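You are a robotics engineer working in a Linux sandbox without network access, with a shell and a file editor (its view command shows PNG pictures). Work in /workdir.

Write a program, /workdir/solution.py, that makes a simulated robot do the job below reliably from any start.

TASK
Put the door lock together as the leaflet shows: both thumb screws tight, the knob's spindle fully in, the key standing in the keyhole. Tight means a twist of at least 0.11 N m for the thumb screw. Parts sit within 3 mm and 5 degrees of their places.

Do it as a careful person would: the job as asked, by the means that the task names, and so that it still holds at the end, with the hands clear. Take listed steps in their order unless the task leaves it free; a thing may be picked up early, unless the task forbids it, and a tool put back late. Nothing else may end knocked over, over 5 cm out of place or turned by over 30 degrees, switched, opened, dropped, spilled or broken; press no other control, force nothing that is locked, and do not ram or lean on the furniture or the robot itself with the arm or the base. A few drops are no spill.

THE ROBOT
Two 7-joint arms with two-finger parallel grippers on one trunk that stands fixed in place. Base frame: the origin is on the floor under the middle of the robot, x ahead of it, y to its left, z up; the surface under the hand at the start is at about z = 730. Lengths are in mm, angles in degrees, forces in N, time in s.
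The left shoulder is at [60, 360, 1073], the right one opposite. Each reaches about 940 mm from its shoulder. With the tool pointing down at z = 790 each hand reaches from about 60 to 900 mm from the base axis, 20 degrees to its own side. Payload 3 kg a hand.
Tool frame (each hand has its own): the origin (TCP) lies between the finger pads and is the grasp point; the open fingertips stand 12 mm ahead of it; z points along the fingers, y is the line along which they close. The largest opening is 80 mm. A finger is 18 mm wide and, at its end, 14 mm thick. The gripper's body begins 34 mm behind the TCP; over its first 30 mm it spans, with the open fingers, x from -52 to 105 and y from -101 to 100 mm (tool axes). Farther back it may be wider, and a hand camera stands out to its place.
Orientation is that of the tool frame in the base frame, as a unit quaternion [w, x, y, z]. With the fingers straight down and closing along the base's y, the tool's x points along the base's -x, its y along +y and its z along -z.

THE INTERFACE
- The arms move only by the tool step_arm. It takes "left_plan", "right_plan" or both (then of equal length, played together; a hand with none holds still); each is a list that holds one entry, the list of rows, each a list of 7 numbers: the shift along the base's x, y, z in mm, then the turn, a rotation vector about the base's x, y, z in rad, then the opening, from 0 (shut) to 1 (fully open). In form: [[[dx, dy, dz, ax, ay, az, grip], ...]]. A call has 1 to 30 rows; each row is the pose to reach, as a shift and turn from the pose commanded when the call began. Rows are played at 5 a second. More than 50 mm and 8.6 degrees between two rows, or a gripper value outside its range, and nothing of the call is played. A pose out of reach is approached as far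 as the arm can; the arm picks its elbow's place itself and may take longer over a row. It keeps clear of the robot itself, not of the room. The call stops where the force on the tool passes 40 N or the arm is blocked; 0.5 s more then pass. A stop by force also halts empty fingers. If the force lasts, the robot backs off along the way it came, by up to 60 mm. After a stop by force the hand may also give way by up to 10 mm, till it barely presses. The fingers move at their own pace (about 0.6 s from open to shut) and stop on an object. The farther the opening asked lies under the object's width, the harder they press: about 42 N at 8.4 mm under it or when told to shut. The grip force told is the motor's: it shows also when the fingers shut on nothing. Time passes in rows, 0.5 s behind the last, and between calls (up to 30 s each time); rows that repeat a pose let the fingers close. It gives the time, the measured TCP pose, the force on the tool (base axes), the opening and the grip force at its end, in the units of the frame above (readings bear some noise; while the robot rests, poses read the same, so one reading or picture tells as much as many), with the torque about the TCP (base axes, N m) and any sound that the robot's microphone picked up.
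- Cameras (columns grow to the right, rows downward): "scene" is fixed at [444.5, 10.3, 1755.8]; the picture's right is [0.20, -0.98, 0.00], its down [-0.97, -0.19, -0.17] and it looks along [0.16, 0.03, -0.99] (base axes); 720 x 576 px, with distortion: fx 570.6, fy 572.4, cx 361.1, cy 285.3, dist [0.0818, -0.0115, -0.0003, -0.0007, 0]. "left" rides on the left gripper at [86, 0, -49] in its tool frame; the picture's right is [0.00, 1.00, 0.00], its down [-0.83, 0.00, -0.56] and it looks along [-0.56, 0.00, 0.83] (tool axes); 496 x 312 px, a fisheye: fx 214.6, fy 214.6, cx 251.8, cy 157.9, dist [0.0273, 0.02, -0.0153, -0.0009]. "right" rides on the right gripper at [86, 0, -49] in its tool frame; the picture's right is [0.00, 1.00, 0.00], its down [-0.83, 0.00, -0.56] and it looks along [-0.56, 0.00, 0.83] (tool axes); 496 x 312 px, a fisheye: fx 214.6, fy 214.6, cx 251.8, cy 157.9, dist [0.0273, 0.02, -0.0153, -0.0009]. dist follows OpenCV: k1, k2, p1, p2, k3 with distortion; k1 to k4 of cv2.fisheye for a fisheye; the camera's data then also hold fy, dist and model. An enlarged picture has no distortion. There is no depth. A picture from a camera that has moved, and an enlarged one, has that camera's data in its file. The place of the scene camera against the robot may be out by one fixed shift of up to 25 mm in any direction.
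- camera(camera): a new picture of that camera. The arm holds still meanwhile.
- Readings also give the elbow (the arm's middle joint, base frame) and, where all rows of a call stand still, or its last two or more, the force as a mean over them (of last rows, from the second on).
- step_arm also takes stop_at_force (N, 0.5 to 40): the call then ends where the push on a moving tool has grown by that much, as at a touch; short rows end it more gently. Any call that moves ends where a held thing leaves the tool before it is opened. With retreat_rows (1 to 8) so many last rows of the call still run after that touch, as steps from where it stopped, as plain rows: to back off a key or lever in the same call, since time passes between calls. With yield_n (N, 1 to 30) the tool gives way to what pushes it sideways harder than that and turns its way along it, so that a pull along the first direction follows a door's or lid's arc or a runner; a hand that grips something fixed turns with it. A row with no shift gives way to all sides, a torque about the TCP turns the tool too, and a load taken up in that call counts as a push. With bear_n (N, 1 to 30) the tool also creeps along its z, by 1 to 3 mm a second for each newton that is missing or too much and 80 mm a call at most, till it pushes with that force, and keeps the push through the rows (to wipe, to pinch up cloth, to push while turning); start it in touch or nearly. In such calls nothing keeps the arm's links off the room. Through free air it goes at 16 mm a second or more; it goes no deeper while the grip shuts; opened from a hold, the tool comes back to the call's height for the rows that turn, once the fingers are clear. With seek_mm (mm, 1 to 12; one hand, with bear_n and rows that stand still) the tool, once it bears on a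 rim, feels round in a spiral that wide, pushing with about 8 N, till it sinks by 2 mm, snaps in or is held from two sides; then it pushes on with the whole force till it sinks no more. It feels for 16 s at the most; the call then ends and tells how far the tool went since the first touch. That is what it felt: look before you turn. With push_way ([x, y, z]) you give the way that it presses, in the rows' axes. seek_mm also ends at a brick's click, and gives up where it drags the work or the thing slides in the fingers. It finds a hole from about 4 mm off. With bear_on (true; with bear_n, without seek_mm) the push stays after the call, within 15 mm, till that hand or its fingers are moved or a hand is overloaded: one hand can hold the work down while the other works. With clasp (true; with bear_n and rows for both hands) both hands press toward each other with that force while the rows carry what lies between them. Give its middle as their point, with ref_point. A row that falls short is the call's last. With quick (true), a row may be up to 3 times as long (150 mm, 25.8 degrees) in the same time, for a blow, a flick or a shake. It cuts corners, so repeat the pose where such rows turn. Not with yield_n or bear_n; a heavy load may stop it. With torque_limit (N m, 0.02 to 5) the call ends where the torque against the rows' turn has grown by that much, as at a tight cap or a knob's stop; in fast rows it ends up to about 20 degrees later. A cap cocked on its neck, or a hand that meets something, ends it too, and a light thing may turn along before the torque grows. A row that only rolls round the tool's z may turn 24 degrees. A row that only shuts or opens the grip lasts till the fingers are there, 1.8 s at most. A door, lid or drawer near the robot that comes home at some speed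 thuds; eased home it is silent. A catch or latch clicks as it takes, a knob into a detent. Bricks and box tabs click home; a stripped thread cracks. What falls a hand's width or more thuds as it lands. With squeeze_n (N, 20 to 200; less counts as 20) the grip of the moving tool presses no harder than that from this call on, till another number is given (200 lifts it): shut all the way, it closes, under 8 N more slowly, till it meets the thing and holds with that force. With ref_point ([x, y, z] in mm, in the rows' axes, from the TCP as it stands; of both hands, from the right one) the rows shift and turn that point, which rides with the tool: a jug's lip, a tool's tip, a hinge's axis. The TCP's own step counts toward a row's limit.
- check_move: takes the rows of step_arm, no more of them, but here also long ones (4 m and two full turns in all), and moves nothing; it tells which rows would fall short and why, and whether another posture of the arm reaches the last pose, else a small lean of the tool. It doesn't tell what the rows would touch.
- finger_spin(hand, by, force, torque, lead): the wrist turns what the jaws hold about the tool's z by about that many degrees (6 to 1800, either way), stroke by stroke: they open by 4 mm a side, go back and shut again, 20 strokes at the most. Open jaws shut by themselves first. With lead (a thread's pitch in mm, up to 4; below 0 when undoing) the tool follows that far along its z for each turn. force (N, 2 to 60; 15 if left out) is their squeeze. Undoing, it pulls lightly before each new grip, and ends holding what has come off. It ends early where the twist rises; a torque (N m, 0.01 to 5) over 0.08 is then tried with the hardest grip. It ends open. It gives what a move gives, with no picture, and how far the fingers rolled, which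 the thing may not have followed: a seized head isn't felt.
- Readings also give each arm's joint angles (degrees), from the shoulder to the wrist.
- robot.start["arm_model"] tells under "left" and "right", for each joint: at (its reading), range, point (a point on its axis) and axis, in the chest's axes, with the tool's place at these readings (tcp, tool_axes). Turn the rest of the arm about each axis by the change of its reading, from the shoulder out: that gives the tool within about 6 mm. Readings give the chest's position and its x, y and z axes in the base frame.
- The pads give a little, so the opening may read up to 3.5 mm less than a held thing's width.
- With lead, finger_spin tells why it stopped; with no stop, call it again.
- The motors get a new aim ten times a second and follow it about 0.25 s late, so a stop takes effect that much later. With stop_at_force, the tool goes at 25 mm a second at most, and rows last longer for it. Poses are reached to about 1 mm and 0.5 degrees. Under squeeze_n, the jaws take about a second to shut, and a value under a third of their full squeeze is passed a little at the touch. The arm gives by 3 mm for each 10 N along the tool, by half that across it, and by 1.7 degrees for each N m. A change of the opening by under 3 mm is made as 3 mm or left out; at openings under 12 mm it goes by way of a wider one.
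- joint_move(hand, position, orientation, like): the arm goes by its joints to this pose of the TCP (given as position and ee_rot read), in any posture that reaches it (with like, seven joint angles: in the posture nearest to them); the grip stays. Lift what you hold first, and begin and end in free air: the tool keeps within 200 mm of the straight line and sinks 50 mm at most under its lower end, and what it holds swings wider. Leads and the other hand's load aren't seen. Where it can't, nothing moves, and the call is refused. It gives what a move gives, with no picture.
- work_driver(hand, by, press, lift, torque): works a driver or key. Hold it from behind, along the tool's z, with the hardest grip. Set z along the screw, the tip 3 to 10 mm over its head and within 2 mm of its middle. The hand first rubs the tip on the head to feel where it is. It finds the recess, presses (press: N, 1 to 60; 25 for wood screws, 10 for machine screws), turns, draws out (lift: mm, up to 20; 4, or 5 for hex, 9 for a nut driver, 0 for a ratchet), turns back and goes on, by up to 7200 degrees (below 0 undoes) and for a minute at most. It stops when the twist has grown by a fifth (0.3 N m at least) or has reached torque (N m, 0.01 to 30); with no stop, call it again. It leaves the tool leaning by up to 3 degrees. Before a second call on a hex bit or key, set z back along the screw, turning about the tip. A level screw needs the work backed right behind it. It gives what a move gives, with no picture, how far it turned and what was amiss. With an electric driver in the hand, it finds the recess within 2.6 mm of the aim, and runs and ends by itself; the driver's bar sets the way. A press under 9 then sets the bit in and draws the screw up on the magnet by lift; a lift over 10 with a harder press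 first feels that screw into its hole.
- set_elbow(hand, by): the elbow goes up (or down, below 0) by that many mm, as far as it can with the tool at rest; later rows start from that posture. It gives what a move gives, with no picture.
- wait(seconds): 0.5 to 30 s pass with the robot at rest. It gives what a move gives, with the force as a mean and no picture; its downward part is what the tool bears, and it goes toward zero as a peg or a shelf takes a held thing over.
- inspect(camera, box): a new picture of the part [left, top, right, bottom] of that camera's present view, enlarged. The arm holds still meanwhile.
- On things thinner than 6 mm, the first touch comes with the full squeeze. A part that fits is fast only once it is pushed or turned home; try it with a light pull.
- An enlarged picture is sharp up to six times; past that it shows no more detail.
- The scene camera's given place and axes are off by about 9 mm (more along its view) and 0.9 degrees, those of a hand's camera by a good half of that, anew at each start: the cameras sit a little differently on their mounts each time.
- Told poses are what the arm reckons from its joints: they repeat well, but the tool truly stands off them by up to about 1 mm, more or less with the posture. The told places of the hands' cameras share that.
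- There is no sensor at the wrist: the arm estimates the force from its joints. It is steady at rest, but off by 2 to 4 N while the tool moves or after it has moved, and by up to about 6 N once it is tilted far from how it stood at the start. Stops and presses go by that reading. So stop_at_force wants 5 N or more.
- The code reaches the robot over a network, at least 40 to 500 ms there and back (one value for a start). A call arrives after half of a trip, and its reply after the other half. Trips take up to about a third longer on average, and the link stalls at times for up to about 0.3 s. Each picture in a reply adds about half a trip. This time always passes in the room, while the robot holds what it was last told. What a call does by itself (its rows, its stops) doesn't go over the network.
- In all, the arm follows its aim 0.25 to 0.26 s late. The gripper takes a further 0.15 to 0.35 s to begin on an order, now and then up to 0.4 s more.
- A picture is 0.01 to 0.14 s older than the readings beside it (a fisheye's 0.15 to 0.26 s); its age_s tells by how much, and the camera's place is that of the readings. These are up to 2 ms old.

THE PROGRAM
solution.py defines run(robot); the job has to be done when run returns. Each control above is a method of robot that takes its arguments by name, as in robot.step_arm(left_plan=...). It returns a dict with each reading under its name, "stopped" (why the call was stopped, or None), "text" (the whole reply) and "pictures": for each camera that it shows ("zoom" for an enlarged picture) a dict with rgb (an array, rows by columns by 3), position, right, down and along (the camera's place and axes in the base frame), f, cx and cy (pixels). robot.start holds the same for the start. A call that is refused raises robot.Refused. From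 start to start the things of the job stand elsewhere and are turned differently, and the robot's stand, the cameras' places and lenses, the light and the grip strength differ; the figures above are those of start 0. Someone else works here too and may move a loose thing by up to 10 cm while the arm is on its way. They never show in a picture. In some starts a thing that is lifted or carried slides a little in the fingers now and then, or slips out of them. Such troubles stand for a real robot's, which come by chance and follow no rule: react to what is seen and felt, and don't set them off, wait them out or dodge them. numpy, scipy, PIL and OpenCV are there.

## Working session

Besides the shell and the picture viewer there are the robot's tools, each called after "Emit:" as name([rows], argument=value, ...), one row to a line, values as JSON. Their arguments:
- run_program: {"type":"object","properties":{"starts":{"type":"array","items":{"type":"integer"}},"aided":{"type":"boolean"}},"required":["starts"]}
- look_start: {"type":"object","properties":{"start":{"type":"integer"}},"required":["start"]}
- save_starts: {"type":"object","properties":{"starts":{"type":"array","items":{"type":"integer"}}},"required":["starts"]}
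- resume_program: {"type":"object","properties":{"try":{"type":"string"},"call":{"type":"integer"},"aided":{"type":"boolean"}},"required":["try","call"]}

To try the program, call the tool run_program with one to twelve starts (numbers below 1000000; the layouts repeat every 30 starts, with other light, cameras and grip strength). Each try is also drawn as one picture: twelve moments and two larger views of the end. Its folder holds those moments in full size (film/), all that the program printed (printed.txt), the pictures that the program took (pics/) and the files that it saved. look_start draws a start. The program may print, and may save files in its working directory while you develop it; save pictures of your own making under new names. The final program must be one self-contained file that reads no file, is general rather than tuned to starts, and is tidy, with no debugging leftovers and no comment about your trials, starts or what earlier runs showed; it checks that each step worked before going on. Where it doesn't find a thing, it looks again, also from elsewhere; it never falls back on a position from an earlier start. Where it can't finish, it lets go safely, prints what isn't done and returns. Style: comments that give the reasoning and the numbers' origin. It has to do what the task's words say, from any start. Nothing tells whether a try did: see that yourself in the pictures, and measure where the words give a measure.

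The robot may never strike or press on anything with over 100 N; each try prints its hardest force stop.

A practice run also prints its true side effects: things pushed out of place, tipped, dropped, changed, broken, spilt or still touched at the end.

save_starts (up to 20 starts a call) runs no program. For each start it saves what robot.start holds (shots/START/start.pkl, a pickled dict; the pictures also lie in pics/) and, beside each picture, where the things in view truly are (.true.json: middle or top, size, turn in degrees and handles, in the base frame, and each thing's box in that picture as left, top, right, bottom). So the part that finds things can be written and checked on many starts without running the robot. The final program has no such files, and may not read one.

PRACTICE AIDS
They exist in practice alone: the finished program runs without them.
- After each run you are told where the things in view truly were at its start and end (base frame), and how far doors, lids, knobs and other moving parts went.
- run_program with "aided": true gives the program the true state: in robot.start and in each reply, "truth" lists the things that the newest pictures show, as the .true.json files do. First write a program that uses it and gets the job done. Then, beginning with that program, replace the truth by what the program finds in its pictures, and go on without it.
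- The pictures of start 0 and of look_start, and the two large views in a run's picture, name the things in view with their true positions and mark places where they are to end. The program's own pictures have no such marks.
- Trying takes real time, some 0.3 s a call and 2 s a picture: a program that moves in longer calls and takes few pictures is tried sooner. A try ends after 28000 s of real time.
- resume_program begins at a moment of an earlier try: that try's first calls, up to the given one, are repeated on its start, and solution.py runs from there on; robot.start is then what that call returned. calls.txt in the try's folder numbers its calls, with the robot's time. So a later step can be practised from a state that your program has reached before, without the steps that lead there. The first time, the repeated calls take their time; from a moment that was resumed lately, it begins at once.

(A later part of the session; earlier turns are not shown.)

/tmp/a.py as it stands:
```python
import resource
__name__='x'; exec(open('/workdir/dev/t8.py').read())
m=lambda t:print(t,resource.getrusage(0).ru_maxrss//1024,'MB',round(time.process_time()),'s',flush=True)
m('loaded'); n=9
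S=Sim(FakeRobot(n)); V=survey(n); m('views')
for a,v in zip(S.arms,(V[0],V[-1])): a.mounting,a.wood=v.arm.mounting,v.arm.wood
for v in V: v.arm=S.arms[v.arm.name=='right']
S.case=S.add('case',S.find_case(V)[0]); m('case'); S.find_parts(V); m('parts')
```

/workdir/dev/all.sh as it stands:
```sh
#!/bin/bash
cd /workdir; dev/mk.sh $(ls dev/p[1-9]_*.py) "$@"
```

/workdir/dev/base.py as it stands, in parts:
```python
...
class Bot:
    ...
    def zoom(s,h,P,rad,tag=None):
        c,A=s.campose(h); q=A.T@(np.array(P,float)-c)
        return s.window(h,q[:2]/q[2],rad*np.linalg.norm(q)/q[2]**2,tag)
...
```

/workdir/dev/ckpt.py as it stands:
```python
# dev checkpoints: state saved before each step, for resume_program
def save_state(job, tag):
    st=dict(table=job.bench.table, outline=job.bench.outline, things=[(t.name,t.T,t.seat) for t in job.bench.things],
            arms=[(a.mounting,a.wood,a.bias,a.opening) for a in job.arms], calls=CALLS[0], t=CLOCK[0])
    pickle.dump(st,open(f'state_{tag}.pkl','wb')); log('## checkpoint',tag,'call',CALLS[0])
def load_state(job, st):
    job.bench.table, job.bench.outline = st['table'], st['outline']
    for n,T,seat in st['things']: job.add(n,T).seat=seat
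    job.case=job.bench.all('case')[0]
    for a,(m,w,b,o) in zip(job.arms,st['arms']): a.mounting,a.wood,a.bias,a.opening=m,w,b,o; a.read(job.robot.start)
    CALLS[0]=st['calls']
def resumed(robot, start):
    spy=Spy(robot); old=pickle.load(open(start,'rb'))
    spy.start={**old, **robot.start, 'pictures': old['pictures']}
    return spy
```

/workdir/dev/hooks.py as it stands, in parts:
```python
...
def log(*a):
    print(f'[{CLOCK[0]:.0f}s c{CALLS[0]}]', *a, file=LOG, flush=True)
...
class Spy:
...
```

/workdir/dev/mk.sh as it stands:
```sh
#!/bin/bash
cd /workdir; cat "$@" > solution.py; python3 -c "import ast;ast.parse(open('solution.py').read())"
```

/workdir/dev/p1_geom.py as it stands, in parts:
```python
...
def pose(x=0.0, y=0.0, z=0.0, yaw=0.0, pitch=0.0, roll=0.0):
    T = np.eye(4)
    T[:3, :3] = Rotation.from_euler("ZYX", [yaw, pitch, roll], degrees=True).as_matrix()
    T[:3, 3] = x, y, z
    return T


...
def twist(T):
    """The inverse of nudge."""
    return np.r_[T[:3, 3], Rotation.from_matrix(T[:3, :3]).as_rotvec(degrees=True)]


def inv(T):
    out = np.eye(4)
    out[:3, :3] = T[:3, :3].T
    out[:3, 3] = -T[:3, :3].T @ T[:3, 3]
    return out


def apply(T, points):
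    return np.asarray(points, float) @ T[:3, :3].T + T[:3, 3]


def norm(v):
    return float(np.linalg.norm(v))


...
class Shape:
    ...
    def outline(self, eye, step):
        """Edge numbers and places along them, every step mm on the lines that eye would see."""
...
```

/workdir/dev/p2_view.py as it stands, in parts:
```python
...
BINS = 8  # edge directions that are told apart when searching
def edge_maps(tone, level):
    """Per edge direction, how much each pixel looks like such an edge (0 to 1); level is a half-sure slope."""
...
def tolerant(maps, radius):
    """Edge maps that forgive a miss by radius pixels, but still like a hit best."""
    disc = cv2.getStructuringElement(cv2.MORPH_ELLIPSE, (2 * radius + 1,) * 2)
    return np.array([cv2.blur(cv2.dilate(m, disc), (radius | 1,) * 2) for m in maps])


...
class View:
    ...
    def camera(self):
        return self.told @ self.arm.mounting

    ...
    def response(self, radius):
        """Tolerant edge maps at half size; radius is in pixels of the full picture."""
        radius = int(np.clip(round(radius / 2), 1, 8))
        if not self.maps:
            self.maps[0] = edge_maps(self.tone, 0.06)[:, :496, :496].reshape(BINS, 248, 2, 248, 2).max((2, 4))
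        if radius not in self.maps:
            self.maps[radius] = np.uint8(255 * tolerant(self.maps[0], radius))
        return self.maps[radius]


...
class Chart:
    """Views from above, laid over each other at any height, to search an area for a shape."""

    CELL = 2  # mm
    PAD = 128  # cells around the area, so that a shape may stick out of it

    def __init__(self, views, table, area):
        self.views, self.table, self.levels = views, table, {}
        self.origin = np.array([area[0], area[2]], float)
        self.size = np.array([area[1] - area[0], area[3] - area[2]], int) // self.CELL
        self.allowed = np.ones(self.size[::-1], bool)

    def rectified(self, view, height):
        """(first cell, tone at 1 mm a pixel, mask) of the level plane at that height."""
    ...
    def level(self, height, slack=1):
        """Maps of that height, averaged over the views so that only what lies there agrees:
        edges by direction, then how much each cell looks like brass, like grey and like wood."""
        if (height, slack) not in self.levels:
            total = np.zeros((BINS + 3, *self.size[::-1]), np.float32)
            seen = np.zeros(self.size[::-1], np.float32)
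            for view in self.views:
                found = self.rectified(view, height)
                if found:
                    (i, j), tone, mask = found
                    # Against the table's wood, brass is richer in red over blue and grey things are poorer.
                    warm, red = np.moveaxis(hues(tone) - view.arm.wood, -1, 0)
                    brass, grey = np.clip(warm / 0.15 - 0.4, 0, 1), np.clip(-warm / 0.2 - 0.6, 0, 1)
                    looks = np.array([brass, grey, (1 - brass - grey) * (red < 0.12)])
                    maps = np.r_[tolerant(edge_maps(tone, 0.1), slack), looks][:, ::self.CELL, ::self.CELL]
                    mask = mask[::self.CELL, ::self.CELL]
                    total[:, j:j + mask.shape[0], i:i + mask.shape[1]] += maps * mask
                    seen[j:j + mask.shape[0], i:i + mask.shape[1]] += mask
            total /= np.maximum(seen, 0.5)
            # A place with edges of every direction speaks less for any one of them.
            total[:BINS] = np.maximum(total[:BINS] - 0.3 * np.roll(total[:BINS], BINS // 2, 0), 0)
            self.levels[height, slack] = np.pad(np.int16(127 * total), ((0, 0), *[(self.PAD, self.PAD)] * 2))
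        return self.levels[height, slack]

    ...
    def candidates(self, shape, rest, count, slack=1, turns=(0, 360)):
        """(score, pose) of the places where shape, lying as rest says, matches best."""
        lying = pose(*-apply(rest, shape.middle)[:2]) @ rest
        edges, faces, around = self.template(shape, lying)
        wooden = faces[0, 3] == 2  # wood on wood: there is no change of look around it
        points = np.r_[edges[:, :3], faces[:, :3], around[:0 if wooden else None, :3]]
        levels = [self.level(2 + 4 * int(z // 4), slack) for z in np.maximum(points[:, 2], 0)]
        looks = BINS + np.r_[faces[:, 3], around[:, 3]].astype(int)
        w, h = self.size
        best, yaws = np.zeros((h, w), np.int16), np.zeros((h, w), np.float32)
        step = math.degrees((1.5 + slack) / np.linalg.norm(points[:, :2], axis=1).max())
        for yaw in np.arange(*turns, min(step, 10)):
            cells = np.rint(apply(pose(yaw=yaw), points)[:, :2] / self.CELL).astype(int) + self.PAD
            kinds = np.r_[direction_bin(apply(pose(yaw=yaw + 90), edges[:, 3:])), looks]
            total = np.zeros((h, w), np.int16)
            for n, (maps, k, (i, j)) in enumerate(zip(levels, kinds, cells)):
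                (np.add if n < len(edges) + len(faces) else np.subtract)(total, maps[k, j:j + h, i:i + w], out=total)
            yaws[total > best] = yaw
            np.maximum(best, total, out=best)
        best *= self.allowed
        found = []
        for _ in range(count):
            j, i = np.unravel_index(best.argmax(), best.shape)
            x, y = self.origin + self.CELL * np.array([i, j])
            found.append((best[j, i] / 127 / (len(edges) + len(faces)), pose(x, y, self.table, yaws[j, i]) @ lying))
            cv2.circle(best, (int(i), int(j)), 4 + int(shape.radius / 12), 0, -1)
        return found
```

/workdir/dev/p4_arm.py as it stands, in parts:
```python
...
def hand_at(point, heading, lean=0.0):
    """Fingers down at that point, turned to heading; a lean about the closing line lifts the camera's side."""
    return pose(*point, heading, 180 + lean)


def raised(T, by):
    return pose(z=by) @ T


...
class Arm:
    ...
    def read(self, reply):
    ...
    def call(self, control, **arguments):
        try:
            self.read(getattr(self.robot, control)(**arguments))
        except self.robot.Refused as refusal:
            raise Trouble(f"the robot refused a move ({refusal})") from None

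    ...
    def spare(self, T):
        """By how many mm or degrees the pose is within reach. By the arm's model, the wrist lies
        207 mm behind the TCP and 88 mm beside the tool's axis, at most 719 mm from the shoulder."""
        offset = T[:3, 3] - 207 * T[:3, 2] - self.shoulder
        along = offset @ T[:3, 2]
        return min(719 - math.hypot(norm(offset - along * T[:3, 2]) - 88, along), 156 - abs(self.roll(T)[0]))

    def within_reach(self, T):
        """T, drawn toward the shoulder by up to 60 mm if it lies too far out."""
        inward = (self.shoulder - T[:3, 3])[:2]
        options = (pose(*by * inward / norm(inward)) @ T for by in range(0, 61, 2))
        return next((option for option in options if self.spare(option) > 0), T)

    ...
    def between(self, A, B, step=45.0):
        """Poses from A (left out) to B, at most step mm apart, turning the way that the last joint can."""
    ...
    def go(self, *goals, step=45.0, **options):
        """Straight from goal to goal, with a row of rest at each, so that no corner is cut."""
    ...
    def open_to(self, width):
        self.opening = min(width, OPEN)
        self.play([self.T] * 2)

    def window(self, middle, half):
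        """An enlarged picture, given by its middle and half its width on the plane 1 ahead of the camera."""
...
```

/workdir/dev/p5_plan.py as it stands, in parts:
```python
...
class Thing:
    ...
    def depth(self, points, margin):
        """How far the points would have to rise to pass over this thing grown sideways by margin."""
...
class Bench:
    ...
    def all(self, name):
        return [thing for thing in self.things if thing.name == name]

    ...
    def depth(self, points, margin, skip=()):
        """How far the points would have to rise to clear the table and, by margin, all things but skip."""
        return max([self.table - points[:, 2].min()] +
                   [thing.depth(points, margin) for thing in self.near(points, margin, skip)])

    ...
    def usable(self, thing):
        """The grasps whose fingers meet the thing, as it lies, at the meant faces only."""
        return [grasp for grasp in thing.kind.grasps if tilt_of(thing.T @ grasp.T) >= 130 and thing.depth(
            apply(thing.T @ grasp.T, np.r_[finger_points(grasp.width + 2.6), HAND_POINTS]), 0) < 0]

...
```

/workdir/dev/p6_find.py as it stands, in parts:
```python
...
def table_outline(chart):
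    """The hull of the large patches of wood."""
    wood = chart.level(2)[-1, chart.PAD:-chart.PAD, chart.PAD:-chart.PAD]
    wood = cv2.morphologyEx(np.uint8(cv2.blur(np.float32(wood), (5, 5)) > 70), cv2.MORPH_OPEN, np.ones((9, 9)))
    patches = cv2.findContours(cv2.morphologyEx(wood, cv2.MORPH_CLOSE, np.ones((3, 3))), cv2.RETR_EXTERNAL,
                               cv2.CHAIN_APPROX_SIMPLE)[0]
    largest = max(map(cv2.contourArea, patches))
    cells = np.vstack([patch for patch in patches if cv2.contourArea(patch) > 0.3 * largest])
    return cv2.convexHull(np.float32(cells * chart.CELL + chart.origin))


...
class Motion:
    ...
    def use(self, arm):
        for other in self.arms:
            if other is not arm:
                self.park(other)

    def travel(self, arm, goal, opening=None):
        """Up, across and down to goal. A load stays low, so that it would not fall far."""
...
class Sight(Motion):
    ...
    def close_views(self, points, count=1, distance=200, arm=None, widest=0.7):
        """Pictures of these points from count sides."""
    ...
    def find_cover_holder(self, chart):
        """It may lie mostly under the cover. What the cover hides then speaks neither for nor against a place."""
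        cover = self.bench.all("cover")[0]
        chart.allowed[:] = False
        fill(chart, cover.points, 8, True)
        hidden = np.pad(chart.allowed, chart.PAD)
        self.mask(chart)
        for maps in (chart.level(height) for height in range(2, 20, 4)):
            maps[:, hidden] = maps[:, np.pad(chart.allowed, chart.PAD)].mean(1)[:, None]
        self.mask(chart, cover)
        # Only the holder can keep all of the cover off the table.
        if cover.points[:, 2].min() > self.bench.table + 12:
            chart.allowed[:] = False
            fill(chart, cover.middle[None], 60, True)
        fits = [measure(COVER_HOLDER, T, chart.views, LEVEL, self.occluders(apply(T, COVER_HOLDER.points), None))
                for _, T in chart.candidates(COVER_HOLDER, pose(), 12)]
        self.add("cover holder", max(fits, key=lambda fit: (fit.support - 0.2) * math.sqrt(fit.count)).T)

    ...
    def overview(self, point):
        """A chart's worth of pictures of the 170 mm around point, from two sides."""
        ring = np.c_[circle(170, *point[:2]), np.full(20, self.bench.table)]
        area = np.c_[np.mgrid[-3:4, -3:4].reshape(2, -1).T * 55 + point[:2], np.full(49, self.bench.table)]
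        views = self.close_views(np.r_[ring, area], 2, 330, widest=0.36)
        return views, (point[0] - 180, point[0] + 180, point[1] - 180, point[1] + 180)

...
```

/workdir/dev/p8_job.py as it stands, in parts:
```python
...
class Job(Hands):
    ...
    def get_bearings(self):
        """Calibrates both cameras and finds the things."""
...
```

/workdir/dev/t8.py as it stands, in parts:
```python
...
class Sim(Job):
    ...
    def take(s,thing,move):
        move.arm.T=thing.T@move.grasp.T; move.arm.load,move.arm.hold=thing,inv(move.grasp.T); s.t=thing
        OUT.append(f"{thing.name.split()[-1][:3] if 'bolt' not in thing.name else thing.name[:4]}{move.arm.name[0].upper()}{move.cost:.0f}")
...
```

View /workdir/out/m.png

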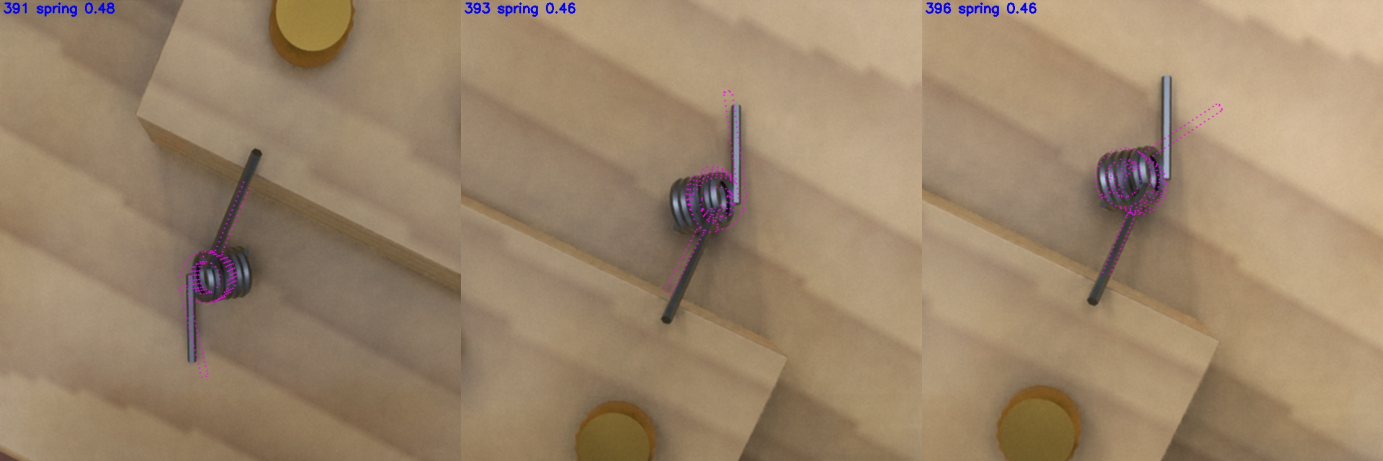

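```bash
cd /workdir; python3 - <<'E'
p='dev/p2_view.py'; s=open(p).read()
s=s.replace('''    PAD = 128  # cells around the area, so that a shape may stick out of it
''','')
s=s.replace('''self.levels[height, slack] = np.pad(np.int16(127 * total), ((0, 0), *[(self.PAD, self.PAD)] * 2))''','''self.levels[height, slack] = np.int8(127 * total)''')
s=s.replace('''.astype(int) + self.PAD
''','''.astype(int).tolist()
''')
s=s.replace('''                (np.add if n < len(edges) + len(faces) else np.subtract)(total, maps[k, j:j + h, i:i + w], out=total)
''','''                shifted = maps[k, max(0, j):h + j, max(0, i):w + i]
                total[max(0, -j):h - j, max(0, -i):w - i] += shifted if n < len(edges) + len(faces) else -shifted
''')
s=s.replace('''            self.maps[0] = edge_maps(self.tone, 0.06)[:, :496, :496].reshape(BINS, 248, 2, 248, 2).max((2, 4))
        if radius not in self.maps:
            self.maps[radius] = np.uint8(255 * tolerant(self.maps[0], radius))''','''            self.maps[0] = np.uint8(255 * edge_maps(self.tone, 0.06)).reshape(BINS, 248, 2, 248, 2).max((2, 4))
        if radius not in self.maps:
            self.maps[radius] = tolerant(self.maps[0], radius)''')
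s=s.replace('''        radius = int(np.clip(round(radius / 2), 1, 8))''','''        radius = min((1, 2, 3, 5, 8), key=lambda step: abs(step - radius / 2))''')
open(p,'w').write(s)
p='dev/p6_find.py'; s=open(p).read()
s=s.replace("chart.level(2)[-1, chart.PAD:-chart.PAD, chart.PAD:-chart.PAD]","chart.level(2)[-1]")
s=s.replace("hidden = np.pad(chart.allowed, chart.PAD)","hidden = chart.allowed.copy()")
s=s.replace("maps[:, np.pad(chart.allowed, chart.PAD)]","maps[:, chart.allowed]")
open(p,'w').write(s)
E
grep -n PAD dev/p*.py; OMP_NUM_THREADS=1 python3 /tmp/a.py; python3 - <<'E'
import glob,collections,cv2
print(collections.Counter(cv2.imread(f).shape for f in glob.glob('/workdir/runs/024_start34/pics/*zoom.png')))
E
cat > dev/e12.py <<'E'
def run(robot):
    import random
    job=Job(Spy(robot)); B=job.bench; job.get_bearings(); rng=random.Random(int(job.case.T[0,3]*100)); R=job.robot
    L=job.arms[0]
    if int(os.getcwd()[-1])%4==0:
        job.use(L); job.travel(L,hand_at((640,150,900),0))
        def P(): return L.window(np.zeros(2),0.3).tool
        for rows,kw in (([[0.4,0,0,0,0,0]],{}),([[0.6,0,0,0,0,0]],{}),([[1.4,0,0,0,0,0]],{}),([[3.3,0,0,0,0,0]],{}),([[-3.7,2.3,0,0,0,0]],{}),([[0,0,0,0,0,0.00873]],dict(ref_point=[50,0,0])),([[0,0,0,0,0,-0.00873]],{}),
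                        ([[0,0,0,0,0,0.00873]],dict(ref_point=[0,30,0])),([[0,0,0,0,0,-0.00873]],dict(ref_point=[0,-150,0])),([[0.4,0.4,0,0,0,0]],dict(ref_point=[1,0,0])),([[0,0,0,0,0,0.003]],{}),([[0,0,0,0,0,0.012]],{}),
                        ([[0.4,0,-5,0,0,0]],{}),([[0.4,0.7,-5,0,0,0]],dict(stop_at_force=7)),([[0,0,10,0,0,0]],{})):
            A=P(); L.call('step_arm',left_plan=[[rows[0]+[1]]*2],**kw); Bq=P()
            log('STEP',rows,kw,Bq[:3,3]-A[:3,3],twist(Bq@inv(A))[3:])
        for hd in (180,120,90,-120,-90,60):
            T=hand_at((660,30,770),hd-29,63); d=twist(T@inv(L.T))[3:]
            r=R.check_move(left_plan=[[[*map(float,T[:3,3]-L.T[:3,3]),*map(float,np.radians(d)),1]]]); log('CHECK',hd,L.spare(T))
    data=[]
    order=[t for n in ('thumb screw','key','follower','spring','lever','dead bolt','latch bolt','knob') for t in B.all(n)]
    for thing in order:
        try:
            takes=B.takes(thing,thing.T,B.usable(thing))
            if not takes: continue
            move=takes[0]; arm=move.arm; job.take(thing,move)
            s=rng.uniform(0,1); d=(job.case.middle-thing.middle)*[s,s,0]
            goal=pose(*d)@arm.T; pts=arm.outline()
            h=max(T[2,3]+B.depth(apply(T,pts),20,[thing])+15 for T in arm.between(arm.T,pose(*(d/s))@arm.T,15)); h=max(h,arm.T[2,3])
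            arm.go(raised(arm.T,h-arm.T[2,3]),arm.within_reach(raised(goal,h-goal[2,3])))
            last=thing.T; arm.load=None; arm.open_to(arm.width+8); arm.go(raised(arm.T,40)); B.things.remove(thing)
            job.use(arm); job.travel(arm,arm.within_reach(raised(arm.T,100)),80)
            tr=[]
            for cam in (arm.name,'scene'): tr+=R.camera(camera=cam).get('truth',[])
            names={'lever':'lock lever','follower':'square-holed follower','spring':'latch spring','knob':'door knob','key':'iron key'}
            tr=[t for t in tr if t['name']==names.get(thing.name,thing.name) and all(norm(np.array(t['centre'])-o.middle)>9 for o in B.all(thing.name)+[x for n,x in [(q['name'],q['thing']) for q in data] if n==thing.name])]
            log('DROP',thing.name,'from',apply(last,thing.shape.middle),[(t['centre'],t['tilt']) for t in tr[:1]])
            if not tr or tr[0]['centre'][2]<700: continue
            c=np.array(tr[0]['centre']); r=thing.shape.radius+20
            over,area=job.overview(apply(last,thing.shape.middle))
            close=job.close_views(c+np.array(list(itertools.product((-r,r),(-r,r),(-5,5)))),3)
            pack=lambda V:[dict(rgb=v.rgb,f=v.f,cx=v.centre[0],cy=v.centre[1],right=v.told[:3,0],down=v.told[:3,1],along=v.told[:3,2],position=v.told[:3,3],arm=v.arm.name) for v in V]
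            ghost=Thing('something',pose(*c[:2],min(c[2]-10,760)))
            data.append(dict(name=thing.name,thing=ghost)); ghost.T=pose(*(c-ghost.shape.middle))
            pickle.dump(dict(name=thing.name,last=last,truth=tr[0],over=pack(over),area=area,close=pack(close),things=[(t.name,t.T) for t in B.things],outline=B.outline,table=B.table,arms=[(a.mounting,a.wood) for a in job.arms]),open(f'drop_{len(data)}.pkl','wb'))
            B.things.append(Thing('something',pose(*c[:2],c[2]-15)))
        except Trouble as e:
            log('TROUBLE',thing.name,e)
            for a in job.arms:
                a.load=None; a.open_to(a.width+6); a.go(raised(a.T,30))
E
dev/all.sh dev/hooks.py dev/ckpt.py dev/e12.py
```

```text
loaded 98 MB 0 s
views 165 MB 1 s
case 245 MB 5 s
parts 269 MB 15 s
Counter({(496, 496, 3): 450})
```

```bash
cd /workdir && ls && ls dev && wc -l dev/p*.py && cat dev/e12.py && cat dev/all.sh
```

```text
dev
out
pics
runs
shots
solution.py
start0
all.sh
base.py
cal
ckpt.py
devcal.py
dv.py
e1.py
e10.py
e11.py
e12.py
e2.py
e3.py
e4.py
e5.py
e5b.py
e6.py
e7.py
e8.py
e9.py
fing0.pkl
fitf.py
fitm.py
he0.pkl
hooks.py
lib.py
mk.sh
montage.py
old_p7.py
old_view.py
orbit0.pkl
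p1_geom.py
p2_view.py
p3_models.py
p4_arm.py
p5_plan.py
p6_find.py
p7_hands.py
p8_job.py
st.pkl
survey0.pkl
t1.py
t2.py
t3.py
t4.py
t5.py
t6.py
t7.py
t8.py
truth0.pkl
  228 dev/p1_geom.py
  311 dev/p2_view.py
   84 dev/p3_models.py
  206 dev/p4_arm.py
  291 dev/p5_plan.py
  352 dev/p6_find.py
  142 dev/p7_hands.py
  253 dev/p8_job.py
 1867 total
def run(robot):
    import random
    job=Job(Spy(robot)); B=job.bench; job.get_bearings(); rng=random.Random(int(job.case.T[0,3]*100)); R=job.robot
    L=job.arms[0]
    if int(os.getcwd()[-1])%4==0:
        job.use(L); job.travel(L,hand_at((640,150,900),0))
        def P(): return L.window(np.zeros(2),0.3).tool
        for rows,kw in (([[0.4,0,0,0,0,0]],{}),([[0.6,0,0,0,0,0]],{}),([[1.4,0,0,0,0,0]],{}),([[3.3,0,0,0,0,0]],{}),([[-3.7,2.3,0,0,0,0]],{}),([[0,0,0,0,0,0.00873]],dict(ref_point=[50,0,0])),([[0,0,0,0,0,-0.00873]],{}),
                        ([[0,0,0,0,0,0.00873]],dict(ref_point=[0,30,0])),([[0,0,0,0,0,-0.00873]],dict(ref_point=[0,-150,0])),([[0.4,0.4,0,0,0,0]],dict(ref_point=[1,0,0])),([[0,0,0,0,0,0.003]],{}),([[0,0,0,0,0,0.012]],{}),
                        ([[0.4,0,-5,0,0,0]],{}),([[0.4,0.7,-5,0,0,0]],dict(stop_at_force=7)),([[0,0,10,0,0,0]],{})):
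            A=P(); L.call('step_arm',left_plan=[[rows[0]+[1]]*2],**kw); Bq=P()
            log('STEP',rows,kw,Bq[:3,3]-A[:3,3],twist(Bq@inv(A))[3:])
        for hd in (180,120,90,-120,-90,60):
            T=hand_at((660,30,770),hd-29,63); d=twist(T@inv(L.T))[3:]
            r=R.check_move(left_plan=[[[*map(float,T[:3,3]-L.T[:3,3]),*map(float,np.radians(d)),1]]]); log('CHECK',hd,L.spare(T))
    data=[]
    order=[t for n in ('thumb screw','key','follower','spring','lever','dead bolt','latch bolt','knob') for t in B.all(n)]
    for thing in order:
        try:
            takes=B.takes(thing,thing.T,B.usable(thing))
            if not takes: continue
            move=takes[0]; arm=move.arm; job.take(thing,move)
            s=rng.uniform(0,1); d=(job.case.middle-thing.middle)*[s,s,0]
            goal=pose(*d)@arm.T; pts=arm.outline()
            h=max(T[2,3]+B.depth(apply(T,pts),20,[thing])+15 for T in arm.between(arm.T,pose(*(d/s))@arm.T,15)); h=max(h,arm.T[2,3])
            arm.go(raised(arm.T,h-arm.T[2,3]),arm.within_reach(raised(goal,h-goal[2,3])))
            last=thing.T; arm.load=None; arm.open_to(arm.width+8); arm.go(raised(arm.T,40)); B.things.remove(thing)
            job.use(arm); job.travel(arm,arm.within_reach(raised(arm.T,100)),80)
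            tr=[]
            for cam in (arm.name,'scene'): tr+=R.camera(camera=cam).get('truth',[])
            names={'lever':'lock lever','follower':'square-holed follower','spring':'latch spring','knob':'door knob','key':'iron key'}
            tr=[t for t in tr if t['name']==names.get(thing.name,thing.name) and all(norm(np.array(t['centre'])-o.middle)>9 for o in B.all(thing.name)+[x for n,x in [(q['name'],q['thing']) for q in data] if n==thing.name])]
            log('DROP',thing.name,'from',apply(last,thing.shape.middle),[(t['centre'],t['tilt']) for t in tr[:1]])
            if not tr or tr[0]['centre'][2]<700: continue
            c=np.array(tr[0]['centre']); r=thing.shape.radius+20
            over,area=job.overview(apply(last,thing.shape.middle))
            close=job.close_views(c+np.array(list(itertools.product((-r,r),(-r,r),(-5,5)))),3)
            pack=lambda V:[dict(rgb=v.rgb,f=v.f,cx=v.centre[0],cy=v.centre[1],right=v.told[:3,0],down=v.told[:3,1],along=v.told[:3,2],position=v.told[:3,3],arm=v.arm.name) for v in V]
            ghost=Thing('something',pose(*c[:2],min(c[2]-10,760)))
            data.append(dict(name=thing.name,thing=ghost)); ghost.T=pose(*(c-ghost.shape.middle))
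            pickle.dump(dict(name=thing.name,last=last,truth=tr[0],over=pack(over),area=area,close=pack(close),things=[(t.name,t.T) for t in B.things],outline=B.outline,table=B.table,arms=[(a.mounting,a.wood) for a in job.arms]),open(f'drop_{len(data)}.pkl','wb'))
            B.things.append(Thing('something',pose(*c[:2],c[2]-15)))
        except Trouble as e:
            log('TROUBLE',thing.name,e)
            for a in job.arms:
                a.load=None; a.open_to(a.width+6); a.go(raised(a.T,30))
#!/bin/bash
cd /workdir; dev/mk.sh $(ls dev/p[1-9]_*.py) "$@"
```

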